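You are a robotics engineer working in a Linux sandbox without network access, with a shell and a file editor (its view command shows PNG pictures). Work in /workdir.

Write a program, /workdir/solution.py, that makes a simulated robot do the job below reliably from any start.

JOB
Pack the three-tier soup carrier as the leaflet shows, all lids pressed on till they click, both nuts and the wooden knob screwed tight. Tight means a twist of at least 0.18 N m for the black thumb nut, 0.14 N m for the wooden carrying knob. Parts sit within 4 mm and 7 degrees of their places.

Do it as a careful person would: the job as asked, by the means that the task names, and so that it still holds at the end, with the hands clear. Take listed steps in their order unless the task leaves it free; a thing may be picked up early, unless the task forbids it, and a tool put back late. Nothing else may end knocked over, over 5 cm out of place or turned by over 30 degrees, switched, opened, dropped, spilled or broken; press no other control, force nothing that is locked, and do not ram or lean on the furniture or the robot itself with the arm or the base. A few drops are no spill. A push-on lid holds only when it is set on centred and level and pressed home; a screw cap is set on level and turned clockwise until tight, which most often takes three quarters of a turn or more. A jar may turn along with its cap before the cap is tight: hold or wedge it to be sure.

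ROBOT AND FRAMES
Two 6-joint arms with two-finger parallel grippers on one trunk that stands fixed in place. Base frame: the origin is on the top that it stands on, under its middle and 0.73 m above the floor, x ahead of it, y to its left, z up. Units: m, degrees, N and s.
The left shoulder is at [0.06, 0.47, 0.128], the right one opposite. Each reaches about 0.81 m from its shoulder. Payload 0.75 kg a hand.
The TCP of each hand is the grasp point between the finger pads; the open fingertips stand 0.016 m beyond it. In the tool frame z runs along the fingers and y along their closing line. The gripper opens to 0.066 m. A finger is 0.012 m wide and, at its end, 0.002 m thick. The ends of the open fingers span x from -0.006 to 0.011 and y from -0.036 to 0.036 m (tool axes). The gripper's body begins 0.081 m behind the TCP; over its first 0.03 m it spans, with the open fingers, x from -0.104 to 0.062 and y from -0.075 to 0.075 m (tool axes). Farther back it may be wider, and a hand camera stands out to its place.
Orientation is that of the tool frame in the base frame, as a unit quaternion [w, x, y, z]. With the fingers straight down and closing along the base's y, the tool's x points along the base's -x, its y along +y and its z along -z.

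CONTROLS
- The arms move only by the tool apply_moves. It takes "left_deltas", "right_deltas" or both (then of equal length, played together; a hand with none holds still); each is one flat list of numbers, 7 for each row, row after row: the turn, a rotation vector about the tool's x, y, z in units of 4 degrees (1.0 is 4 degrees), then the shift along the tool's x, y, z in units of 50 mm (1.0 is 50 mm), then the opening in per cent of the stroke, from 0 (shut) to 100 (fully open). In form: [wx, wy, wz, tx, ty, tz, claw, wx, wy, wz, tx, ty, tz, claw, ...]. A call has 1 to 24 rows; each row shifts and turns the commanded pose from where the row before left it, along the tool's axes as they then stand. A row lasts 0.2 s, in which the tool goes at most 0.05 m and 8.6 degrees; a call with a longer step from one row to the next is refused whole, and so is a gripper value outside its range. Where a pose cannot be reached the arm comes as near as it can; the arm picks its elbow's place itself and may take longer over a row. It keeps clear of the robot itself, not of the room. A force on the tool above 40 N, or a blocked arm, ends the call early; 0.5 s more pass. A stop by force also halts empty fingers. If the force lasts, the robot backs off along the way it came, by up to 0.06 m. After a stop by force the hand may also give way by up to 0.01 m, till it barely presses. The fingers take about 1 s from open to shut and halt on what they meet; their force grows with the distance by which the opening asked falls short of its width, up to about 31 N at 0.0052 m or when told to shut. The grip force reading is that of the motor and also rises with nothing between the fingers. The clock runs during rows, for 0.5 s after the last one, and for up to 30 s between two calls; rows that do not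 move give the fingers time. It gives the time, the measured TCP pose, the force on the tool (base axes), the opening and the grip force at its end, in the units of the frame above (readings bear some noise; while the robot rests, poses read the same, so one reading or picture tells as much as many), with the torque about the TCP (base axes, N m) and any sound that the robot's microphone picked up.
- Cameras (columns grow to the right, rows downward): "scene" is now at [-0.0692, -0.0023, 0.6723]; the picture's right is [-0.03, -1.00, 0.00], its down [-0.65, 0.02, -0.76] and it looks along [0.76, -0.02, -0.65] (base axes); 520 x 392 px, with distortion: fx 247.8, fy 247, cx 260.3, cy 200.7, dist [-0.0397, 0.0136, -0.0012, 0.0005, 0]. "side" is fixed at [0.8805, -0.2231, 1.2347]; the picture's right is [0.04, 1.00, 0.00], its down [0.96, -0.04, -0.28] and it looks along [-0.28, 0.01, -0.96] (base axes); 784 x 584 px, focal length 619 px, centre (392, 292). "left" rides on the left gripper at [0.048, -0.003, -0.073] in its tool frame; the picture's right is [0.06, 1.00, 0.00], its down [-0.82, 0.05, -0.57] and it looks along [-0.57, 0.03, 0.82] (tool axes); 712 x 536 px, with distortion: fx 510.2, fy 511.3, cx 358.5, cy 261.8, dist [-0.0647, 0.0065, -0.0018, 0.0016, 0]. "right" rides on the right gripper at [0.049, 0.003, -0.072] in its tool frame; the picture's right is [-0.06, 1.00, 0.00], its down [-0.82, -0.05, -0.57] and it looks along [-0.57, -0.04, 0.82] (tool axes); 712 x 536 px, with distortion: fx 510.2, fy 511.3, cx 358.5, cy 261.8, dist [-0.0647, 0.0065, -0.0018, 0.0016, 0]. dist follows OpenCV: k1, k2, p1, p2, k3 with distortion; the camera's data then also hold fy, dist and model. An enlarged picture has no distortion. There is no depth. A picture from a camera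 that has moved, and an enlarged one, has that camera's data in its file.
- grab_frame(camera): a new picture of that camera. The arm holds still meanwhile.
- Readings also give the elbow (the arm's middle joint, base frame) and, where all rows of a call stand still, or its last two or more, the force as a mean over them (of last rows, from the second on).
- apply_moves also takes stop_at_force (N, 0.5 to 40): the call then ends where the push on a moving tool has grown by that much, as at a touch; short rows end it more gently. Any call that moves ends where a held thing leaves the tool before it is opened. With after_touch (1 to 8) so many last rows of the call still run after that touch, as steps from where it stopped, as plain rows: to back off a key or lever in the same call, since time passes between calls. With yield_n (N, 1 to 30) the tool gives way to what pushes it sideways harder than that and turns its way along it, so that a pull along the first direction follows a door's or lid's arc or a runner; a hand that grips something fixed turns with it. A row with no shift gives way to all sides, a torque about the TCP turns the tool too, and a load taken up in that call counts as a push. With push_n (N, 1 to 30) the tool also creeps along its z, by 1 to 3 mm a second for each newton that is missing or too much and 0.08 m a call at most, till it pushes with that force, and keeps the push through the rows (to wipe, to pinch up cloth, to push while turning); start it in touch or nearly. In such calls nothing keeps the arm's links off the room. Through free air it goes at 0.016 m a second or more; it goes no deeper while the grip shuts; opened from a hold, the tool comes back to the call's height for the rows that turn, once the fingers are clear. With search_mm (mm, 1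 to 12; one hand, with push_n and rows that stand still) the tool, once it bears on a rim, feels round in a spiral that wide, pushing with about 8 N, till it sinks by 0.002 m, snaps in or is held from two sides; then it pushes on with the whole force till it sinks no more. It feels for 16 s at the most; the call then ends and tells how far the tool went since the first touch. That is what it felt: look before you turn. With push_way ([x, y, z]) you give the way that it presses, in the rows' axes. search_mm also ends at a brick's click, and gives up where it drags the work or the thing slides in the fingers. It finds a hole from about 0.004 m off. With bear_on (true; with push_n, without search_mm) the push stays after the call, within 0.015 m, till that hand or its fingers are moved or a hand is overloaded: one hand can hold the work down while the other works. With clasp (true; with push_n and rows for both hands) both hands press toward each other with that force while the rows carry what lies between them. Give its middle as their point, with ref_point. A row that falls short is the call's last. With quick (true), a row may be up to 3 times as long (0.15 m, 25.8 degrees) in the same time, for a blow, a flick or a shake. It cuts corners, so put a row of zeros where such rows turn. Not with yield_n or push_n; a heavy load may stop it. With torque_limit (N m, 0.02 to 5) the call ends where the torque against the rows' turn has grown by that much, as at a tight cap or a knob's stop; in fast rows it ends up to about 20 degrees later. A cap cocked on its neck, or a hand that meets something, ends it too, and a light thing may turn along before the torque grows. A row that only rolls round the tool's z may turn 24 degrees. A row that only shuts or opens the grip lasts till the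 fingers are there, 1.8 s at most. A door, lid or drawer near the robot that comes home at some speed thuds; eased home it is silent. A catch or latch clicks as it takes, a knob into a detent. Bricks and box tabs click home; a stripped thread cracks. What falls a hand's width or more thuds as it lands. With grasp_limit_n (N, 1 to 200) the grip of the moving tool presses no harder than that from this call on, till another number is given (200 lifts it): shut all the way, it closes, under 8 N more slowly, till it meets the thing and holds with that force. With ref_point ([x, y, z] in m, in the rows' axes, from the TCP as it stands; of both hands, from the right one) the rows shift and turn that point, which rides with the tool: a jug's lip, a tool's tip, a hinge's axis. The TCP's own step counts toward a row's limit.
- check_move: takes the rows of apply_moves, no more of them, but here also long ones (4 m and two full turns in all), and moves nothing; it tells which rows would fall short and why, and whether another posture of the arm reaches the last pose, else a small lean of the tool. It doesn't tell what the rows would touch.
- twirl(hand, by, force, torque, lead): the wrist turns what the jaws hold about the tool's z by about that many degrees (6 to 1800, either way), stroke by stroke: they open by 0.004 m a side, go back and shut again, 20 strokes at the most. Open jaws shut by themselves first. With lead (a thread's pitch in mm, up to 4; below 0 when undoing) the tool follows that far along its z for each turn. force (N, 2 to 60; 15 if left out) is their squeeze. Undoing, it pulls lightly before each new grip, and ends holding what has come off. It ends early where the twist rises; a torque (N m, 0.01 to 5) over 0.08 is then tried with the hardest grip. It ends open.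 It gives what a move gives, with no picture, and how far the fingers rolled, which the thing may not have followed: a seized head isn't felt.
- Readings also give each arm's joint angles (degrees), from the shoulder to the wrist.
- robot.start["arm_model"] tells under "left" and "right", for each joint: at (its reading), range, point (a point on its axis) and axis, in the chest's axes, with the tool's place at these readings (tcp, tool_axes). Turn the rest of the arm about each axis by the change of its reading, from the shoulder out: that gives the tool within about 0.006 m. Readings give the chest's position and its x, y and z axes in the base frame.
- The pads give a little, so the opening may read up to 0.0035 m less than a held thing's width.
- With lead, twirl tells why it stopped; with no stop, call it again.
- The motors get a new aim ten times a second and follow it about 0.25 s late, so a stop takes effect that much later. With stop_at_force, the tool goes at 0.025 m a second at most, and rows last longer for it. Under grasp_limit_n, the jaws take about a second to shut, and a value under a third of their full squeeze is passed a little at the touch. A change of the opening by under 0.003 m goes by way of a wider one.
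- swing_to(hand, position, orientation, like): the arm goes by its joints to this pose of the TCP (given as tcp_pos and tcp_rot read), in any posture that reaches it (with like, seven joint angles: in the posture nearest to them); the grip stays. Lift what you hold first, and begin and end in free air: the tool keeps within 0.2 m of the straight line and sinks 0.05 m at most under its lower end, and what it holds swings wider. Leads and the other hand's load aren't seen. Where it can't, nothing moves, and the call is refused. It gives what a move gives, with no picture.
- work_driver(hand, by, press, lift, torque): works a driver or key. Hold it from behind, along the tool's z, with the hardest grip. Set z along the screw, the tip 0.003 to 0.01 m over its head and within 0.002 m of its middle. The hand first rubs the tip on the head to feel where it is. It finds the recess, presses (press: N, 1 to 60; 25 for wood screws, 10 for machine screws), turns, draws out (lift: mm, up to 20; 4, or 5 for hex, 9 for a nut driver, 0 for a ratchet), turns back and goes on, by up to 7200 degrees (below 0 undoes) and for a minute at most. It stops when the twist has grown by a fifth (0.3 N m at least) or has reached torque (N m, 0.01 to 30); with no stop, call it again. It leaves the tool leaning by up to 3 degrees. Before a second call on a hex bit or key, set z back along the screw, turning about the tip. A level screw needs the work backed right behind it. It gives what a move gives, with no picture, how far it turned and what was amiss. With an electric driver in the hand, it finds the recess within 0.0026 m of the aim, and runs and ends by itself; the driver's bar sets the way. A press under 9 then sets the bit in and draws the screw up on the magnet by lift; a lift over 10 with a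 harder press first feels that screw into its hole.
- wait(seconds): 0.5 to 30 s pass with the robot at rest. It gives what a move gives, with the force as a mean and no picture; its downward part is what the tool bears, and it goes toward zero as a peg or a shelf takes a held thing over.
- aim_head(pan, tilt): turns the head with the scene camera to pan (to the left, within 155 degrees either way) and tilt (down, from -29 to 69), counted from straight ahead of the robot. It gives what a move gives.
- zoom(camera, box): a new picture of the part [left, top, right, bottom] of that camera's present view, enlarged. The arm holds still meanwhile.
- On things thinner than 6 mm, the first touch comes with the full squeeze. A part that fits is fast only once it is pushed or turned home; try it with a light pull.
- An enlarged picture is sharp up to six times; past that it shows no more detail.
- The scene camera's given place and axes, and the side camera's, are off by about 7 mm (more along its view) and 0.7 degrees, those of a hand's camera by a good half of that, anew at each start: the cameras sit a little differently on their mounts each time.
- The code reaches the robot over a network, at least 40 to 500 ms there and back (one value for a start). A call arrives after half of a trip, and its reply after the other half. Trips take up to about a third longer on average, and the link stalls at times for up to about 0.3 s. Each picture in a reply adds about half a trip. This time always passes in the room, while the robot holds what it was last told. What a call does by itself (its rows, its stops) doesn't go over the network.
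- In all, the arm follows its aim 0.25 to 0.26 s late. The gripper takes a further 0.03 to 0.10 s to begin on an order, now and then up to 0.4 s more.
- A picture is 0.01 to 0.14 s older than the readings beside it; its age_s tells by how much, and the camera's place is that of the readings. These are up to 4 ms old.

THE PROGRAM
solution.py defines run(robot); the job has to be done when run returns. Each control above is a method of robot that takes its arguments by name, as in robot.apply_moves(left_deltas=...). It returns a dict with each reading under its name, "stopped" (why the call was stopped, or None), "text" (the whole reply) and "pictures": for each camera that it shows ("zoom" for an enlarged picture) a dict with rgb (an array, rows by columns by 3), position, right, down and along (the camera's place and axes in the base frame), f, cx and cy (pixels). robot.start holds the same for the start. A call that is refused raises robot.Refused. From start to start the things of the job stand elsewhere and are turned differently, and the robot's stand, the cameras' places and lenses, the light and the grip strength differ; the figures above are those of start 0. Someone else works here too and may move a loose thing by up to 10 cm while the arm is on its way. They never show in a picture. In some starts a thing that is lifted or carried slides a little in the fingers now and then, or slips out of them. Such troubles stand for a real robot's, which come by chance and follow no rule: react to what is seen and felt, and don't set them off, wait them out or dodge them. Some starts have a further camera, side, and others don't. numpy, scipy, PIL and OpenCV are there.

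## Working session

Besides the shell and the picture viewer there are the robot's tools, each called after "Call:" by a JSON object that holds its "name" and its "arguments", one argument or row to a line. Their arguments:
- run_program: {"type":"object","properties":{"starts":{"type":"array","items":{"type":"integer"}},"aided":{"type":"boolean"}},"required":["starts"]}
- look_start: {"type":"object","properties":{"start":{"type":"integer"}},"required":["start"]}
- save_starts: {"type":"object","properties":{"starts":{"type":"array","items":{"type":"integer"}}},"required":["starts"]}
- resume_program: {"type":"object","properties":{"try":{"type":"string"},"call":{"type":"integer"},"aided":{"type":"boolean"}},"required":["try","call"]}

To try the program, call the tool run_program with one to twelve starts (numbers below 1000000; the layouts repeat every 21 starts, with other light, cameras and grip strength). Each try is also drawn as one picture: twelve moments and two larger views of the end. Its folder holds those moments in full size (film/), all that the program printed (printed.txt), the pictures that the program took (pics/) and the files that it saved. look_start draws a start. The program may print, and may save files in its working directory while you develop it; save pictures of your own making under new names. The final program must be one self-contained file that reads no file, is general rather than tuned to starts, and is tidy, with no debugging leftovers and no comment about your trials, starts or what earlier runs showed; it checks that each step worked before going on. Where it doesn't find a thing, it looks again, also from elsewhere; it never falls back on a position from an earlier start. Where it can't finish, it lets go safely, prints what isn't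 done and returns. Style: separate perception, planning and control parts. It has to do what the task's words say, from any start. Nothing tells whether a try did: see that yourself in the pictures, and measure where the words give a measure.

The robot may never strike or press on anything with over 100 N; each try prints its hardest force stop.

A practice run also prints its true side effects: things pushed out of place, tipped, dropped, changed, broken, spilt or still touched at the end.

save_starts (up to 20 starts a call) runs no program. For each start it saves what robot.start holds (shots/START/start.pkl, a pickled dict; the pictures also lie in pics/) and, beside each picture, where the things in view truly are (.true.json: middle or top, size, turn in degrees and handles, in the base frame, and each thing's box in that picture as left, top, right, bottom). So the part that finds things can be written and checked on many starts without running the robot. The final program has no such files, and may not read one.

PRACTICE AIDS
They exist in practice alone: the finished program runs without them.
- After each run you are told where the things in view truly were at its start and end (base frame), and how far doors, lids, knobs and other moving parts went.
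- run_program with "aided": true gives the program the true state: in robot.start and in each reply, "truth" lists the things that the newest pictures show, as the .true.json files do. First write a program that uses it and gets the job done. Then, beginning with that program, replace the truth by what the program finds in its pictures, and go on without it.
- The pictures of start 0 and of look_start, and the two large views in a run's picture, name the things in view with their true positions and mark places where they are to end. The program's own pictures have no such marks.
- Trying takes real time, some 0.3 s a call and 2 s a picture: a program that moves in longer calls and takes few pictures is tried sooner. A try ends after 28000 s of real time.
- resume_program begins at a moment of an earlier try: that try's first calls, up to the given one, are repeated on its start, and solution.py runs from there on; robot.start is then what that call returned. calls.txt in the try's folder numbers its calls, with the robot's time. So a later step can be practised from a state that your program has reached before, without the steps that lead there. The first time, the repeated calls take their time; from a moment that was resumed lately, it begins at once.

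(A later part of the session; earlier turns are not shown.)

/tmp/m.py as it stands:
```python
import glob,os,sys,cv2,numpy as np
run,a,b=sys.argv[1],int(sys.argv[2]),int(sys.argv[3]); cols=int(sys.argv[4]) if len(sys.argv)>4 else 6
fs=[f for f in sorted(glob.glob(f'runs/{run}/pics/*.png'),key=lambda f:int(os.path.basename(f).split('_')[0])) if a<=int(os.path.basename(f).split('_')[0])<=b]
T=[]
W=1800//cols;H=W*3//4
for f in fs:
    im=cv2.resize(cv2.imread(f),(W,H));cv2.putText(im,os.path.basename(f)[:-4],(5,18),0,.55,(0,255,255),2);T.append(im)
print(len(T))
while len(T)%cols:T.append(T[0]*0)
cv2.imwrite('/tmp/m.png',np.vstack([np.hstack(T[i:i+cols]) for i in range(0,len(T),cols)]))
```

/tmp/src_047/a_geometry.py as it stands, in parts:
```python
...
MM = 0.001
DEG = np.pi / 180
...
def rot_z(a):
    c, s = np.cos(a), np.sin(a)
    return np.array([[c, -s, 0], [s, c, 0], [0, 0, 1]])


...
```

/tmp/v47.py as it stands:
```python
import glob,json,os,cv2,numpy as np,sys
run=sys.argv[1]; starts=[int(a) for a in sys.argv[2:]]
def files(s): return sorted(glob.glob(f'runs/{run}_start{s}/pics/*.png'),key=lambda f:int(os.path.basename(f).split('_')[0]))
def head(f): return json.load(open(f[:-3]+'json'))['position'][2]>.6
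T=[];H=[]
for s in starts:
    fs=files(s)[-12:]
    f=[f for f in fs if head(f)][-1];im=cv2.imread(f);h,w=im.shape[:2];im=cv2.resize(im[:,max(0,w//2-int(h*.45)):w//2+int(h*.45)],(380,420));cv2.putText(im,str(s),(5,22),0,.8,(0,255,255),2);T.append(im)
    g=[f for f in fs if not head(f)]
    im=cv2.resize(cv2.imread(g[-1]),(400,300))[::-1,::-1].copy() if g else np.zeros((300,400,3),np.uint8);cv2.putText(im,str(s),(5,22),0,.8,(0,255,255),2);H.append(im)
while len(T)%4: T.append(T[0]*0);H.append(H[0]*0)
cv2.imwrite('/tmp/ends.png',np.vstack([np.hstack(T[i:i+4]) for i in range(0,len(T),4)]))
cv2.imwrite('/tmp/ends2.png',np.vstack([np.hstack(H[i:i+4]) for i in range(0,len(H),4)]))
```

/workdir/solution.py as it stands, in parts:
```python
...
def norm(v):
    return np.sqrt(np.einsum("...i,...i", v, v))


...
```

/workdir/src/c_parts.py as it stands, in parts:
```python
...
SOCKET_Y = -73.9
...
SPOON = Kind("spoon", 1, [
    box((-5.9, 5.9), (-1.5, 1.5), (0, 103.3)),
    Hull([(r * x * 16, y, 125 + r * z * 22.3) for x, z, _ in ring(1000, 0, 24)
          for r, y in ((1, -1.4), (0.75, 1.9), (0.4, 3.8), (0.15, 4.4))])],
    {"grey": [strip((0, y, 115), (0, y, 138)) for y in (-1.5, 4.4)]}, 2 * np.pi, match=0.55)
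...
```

```bash
cd /workdir; python /tmp/v47.py 050 162 163 164 165 166 168 169 170 171 176; python - <<'E'
import numpy as np
# frame, blue, green, red, yoke, spoon, rolls, pots, phials
D={162:((380,-85,146),(380,-86,146),(380,-86,-34),(380,-86,-34),(380,-86,146),(421,-26,146),[(346,-93),(386,-118),(374,-52),(416,-80)],[(356,-71),(403,-103)],[(359,-118),(403,-54)]),
163:((356,-36,148),(356,-37,-33),(356,-37,147),(356,-37,147),(354,-36,-33),(395,24,149),[(350,-3),(364,-70),(323,-46),(389,-30)],[(380,-54),(333,-23)],[(334,-70),(377,-5)]),
164:((362,95,88),(362,96,88),(363,97,88),(362,97,88),(362,95,-92),(433,94,88),[(387,120),(339,121),(387,71),(336,73)],[(364,125),(362,70)],[(324,97),(403,94)]),
165:((376,-37,145),(377,-37,-35),(376,-37,145),(377,-37,-36),(375,-37,144),(421,25,145),[(344,-42),(412,-31),(372,-3),(383,-70)],[(354,-21),(398,-53)],[(399,-6),(354,-68)]),
166:((378,-36,146),(378,-36,146),(378,-36,146),(379,-37,146),(379,-36,146),(419,23,146),[(345,-42),(370,-4),(384,-69),(413,-30)],[(402,-53),(355,-21)],[(357,-67),(401,-4)]),
168:((388,-85,147),(388,-86,-33),(388,-86,-33),(389,-86,-33),(389,-86,147),(427,-25,147),[(397,-118),(383,-52),(423,-78),(356,-94)],[(365,-71),(411,-102)],[(409,-54),(368,-118)]),
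169:((393,-92,143),(392,-92,-36),(391,-92,143),(392,-93,-37),(393,-93,143),(434,-37,143),[(358,-98),(397,-127),(387,-59),(425,-86)],[(369,-76),(413,-109)],[(415,-60),(368,-122)]),
170:((383,-46,142),(383,-46,142),(383,-46,-38),(383,-46,141),(382,-47,142),(426,10,142),[(350,-50),(379,-12),(416,-42),(386,-81)],[(404,-65),(361,-29)],[(406,-16),(358,-77)]),
171:((400,-86,121),(399,-86,-59),(399,-86,-59),(399,-87,-60),(399,-86,121),(461,-49,121),[(364,-77),(432,-96),(406,-54),(390,-121)],[(384,-63),(413,-110)],[(367,-105),(433,-65)]),
176:((394,-84,146),(394,-84,-34),(394,-84,146),(395,-85,146),(393,-84,146),(434,-26,146),[(387,-52),(400,-119),(361,-91),(428,-79)],[(371,-70),(416,-100)],[(372,-116),(416,-51)])}
def err(b,ps,pl):
    a=np.radians(b[2]);R=np.array([[np.cos(a),-np.sin(a)],[np.sin(a),np.cos(a)]])
    return max(round(float(np.linalg.norm((np.array(p[:2])-b[:2])@R-np.array(pl),axis=1).min()),1) for p in ps)
for s,(f,b,g,r,y,sp,ro,p,ph) in D.items():
    print(s,'stack',err(f,[b,g,r,y],[(0,0)]),'turn',max(abs((t[2]-f[2]+90)%180-90) for t in (b,g,r,y)),'rolls',err(b,ro,[(x,y) for x in(24,-24) for y in(24,-24)]),'pots',err(g,p,[(28,0),(-28,0)]),'phials',err(g,ph,[(0,39),(0,-39)]),'spoon',err(f,[sp],[(0,-73.9)]),sp[2]-f[2])
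E
cmp solution.py runs/050_start162/solution.py && echo "solution.py is the tested file"; grep -n -E "^import|^from|open\(|pickle" solution.py
```

```text
162 stack 1.0 turn 0 rolls 2.7 pots 1.4 phials 1.2 spoon 2.3 0
163 stack 2.0 turn 1 rolls 2.0 pots 1.8 phials 0.8 spoon 2.7 1
164 stack 2.2 turn 0 rolls 1.9 pots 1.0 phials 1.9 spoon 3.3 0
165 stack 1.0 turn 1 rolls 1.6 pots 0.9 phials 1.1 spoon 3.0 0
166 stack 1.4 turn 0 rolls 2.0 pots 1.6 phials 1.6 spoon 2.3 0
168 stack 1.4 turn 0 rolls 2.3 pots 0.9 phials 1.4 spoon 2.3 0
169 stack 2.0 turn 1 rolls 1.5 pots 0.9 phials 1.2 spoon 5.3 0
170 stack 1.4 turn 1 rolls 1.7 pots 2.1 phials 1.2 spoon 3.4 0
171 stack 1.4 turn 1 rolls 2.2 pots 1.2 phials 1.8 spoon 2.6 0
176 stack 1.4 turn 0 rolls 1.7 pots 1.7 phials 0.7 spoon 3.5 0
solution.py is the tested file
7:import collections
8:import contextlib
9:import copy
10:import functools
11:import itertools
13:import cv2
14:import numpy as np
15:from scipy.sparse.csgraph import dijkstra
16:from scipy.spatial import ConvexHull, cKDTree
17:from scipy.spatial.transform import Rotation
```

View /tmp/ends.png

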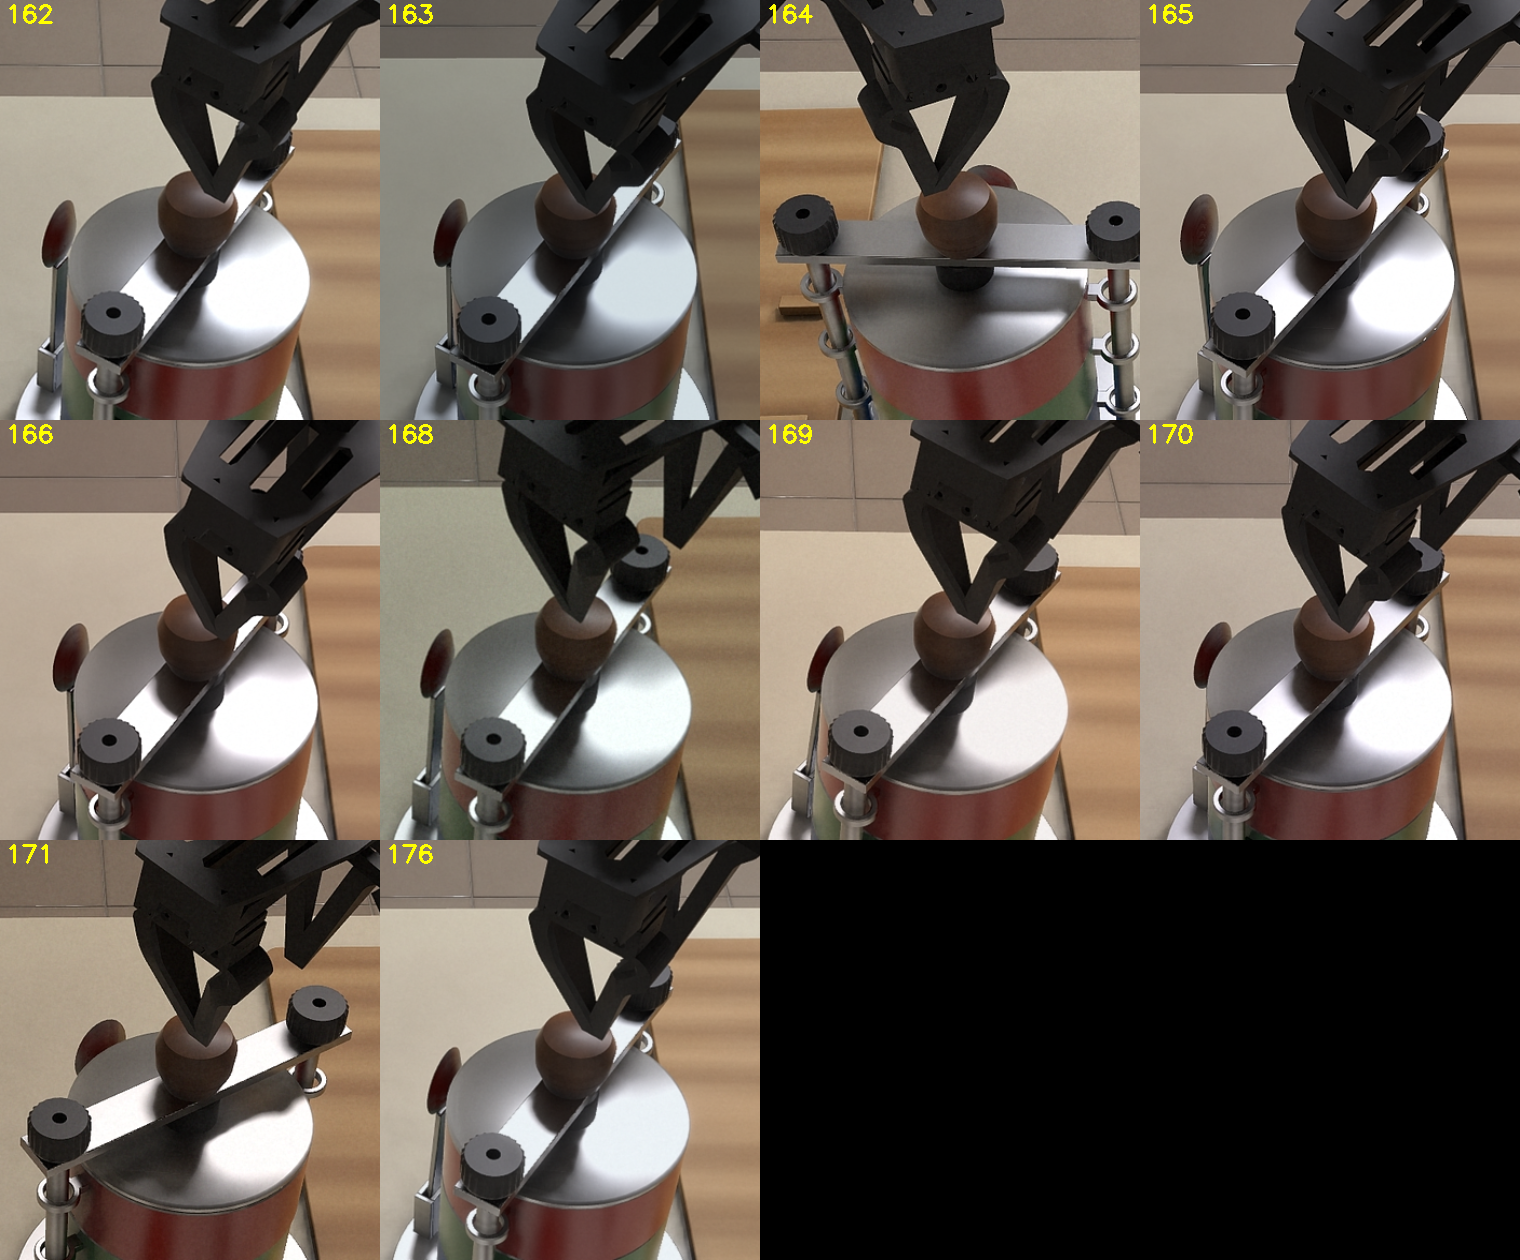

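```bash
cd /workdir; grep -n "SOCKET_Y" src/c_parts.py; sed -n 87,93p src/c_parts.py; cat > /tmp/s.py <<'E'
from harness import *
print('socket',SOCKET_Y,'spoon box',SPOON.shape.low/MM,SPOON.shape.high/MM)
D={162:((380,-85,146),(421,-26)),163:((356,-36,148),(395,24)),164:((362,95,88),(433,94)),165:((376,-37,145),(421,25)),166:((378,-36,146),(419,23)),168:((388,-85,147),(427,-25)),169:((393,-92,143),(434,-37)),170:((383,-46,142),(426,10)),171:((400,-86,121),(461,-49)),176:((394,-84,146),(434,-26))}
for s,(f,p) in D.items(): print(s,(np.array(p)-f[:2])@rot_z(f[2]*DEG)[:2,:2])
E
./py /tmp/s.py; awk '$2>1895 && $2<1990' runs/050_start166/calls.txt | sed -n '1p;$p'; tail -1 runs/050_start166/calls.txt; ls runs/050_start166/pics | sort -n | tail -1; awk '$2>1925 && $2<1960' runs/050_start166/calls.txt | tr '\n' ';'
```

```text
8:SOCKET_Y = -73.9
72:    box((-10, 10), (SOCKET_Y - 5.5, SOCKET_Y + 5.5), (8, 42)),
73:    box((-7.2, 7.2), (SOCKET_Y - 2.8, SOCKET_Y + 2.8), (41.9, 42.01))],
SPOON = Kind("spoon", 1, [
    box((-5.9, 5.9), (-1.5, 1.5), (0, 103.3)),
    Hull([(r * x * 16, y, 125 + r * z * 22.3) for x, z, _ in ring(1000, 0, 24)
          for r, y in ((1, -1.4), (0.75, 1.9), (0.4, 3.8), (0.15, 4.4))])],
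    {"grey": [strip((0, y, 115), (0, y, 138)) for y in (-1.5, 4.4)]}, 2 * np.pi, match=0.55)
SPOON_HANDLE = Kind("spoon", 1, [box((-5.7, 5.7), (-1.5, 1.5), (0, 103.3))], {})
SPOON_HEAD = Kind("spoon", 1, [box((-5.9, 5.9), (-1.5, 1.5), (60, 104)), SPOON.shape.solids[1]],
socket -73.9 spoon box [-15.9  -1.5   0.0] [ 15.9   4.4 147.1]
162 [ -1.0 -71.8]
163 [ -1.3 -71.5]
164 [  1.5 -71.0]
165 [ -1.3 -76.6]
166 [ -1.0 -71.8]
168 [ -0.0 -71.6]
169 [  0.4 -68.6]
170 [  0.6 -70.6]
171 [  0.3 -71.3]
176 [ -0.7 -70.5]
1121 1895.6 s apply_moves
1165 1987.4 s apply_moves
1431 2449.6 s apply_moves
1491_zoom.png
1133 1926.7 s apply_moves;1134 1927.7 s swing_to;1135 1929.4 s apply_moves;1136 1934.2 s apply_moves;1137 1938.2 s apply_moves;1138 1938.4 s grab_frame;1139 1938.8 s grab_frame;1140 1939.2 s zoom;1141 1943.0 s grab_frame;1142 1943.4 s zoom;1143 1943.9 s zoom;1144 1947.2 s apply_moves;1145 1947.5 s grab_frame;1146 1947.9 s zoom;1147 1948.3 s zoom;1148 1951.6 s apply_moves;1149 1951.8 s grab_frame;1150 1952.2 s grab_frame;1151 1952.6 s zoom;1152 1956.3 s grab_frame;1153 1956.7 s zoom;1154 1957.3 s zoom;
```

```bash
cd /workdir; python /tmp/m.py 050_start166 1186 1240 7
```

```text
30
```

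View /tmp/m.png

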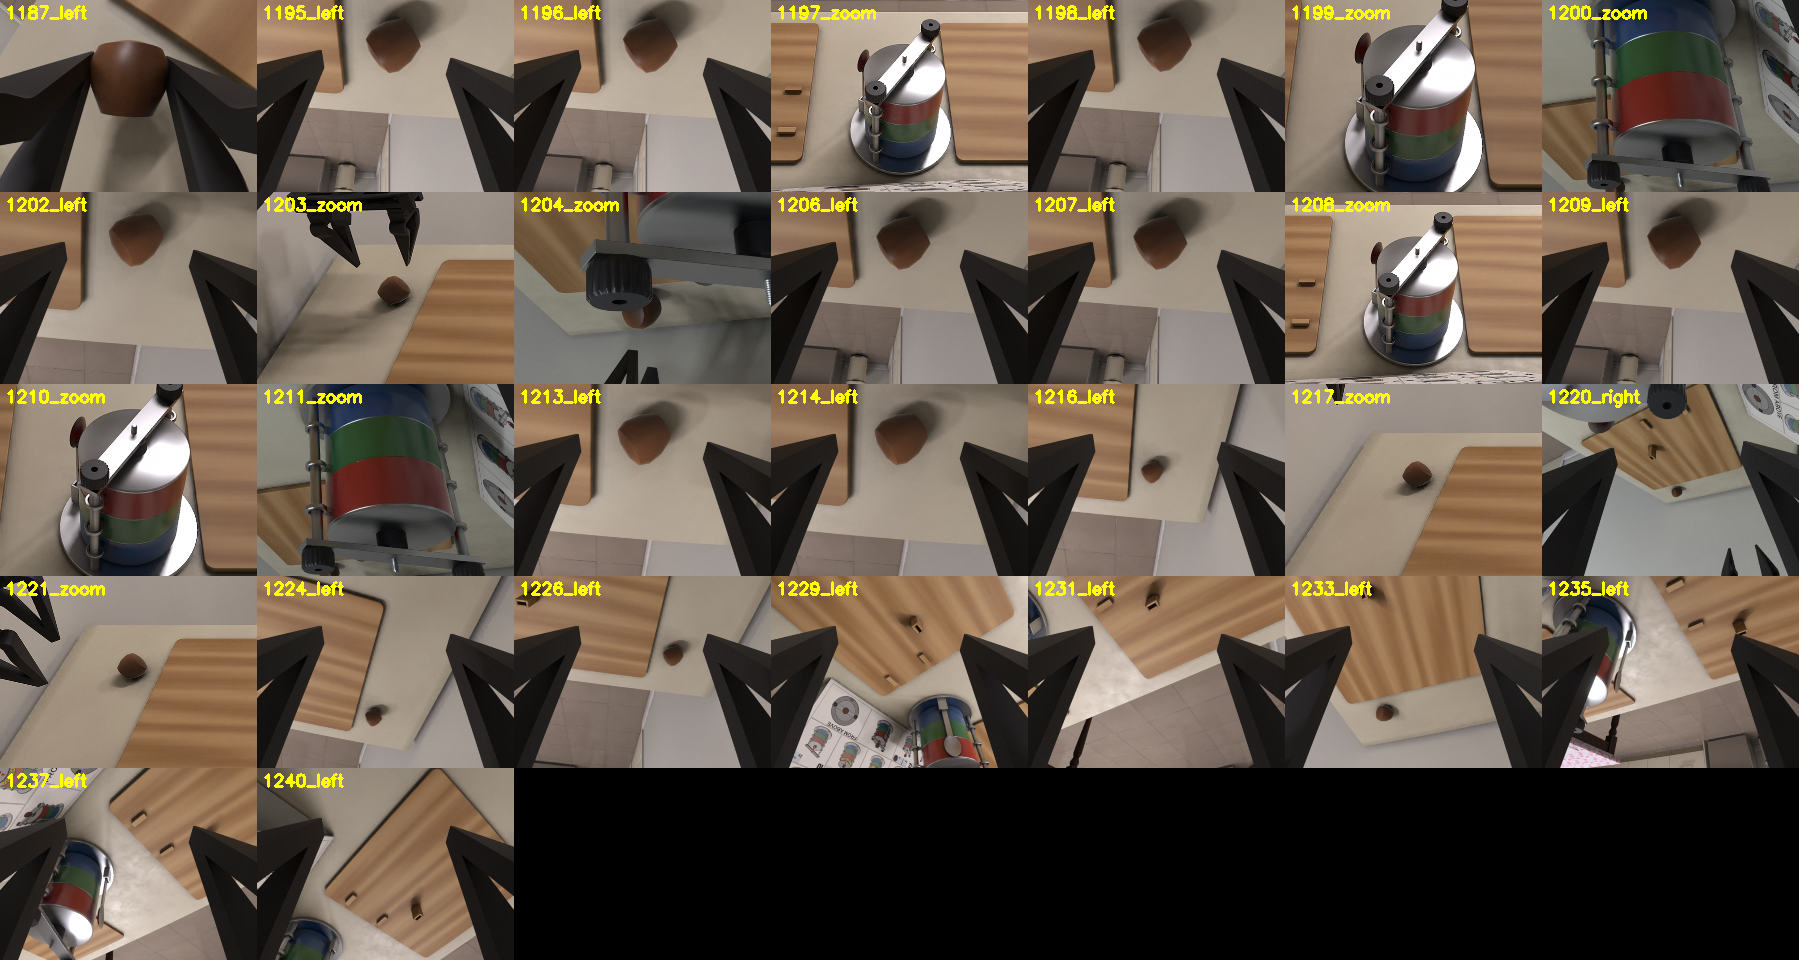

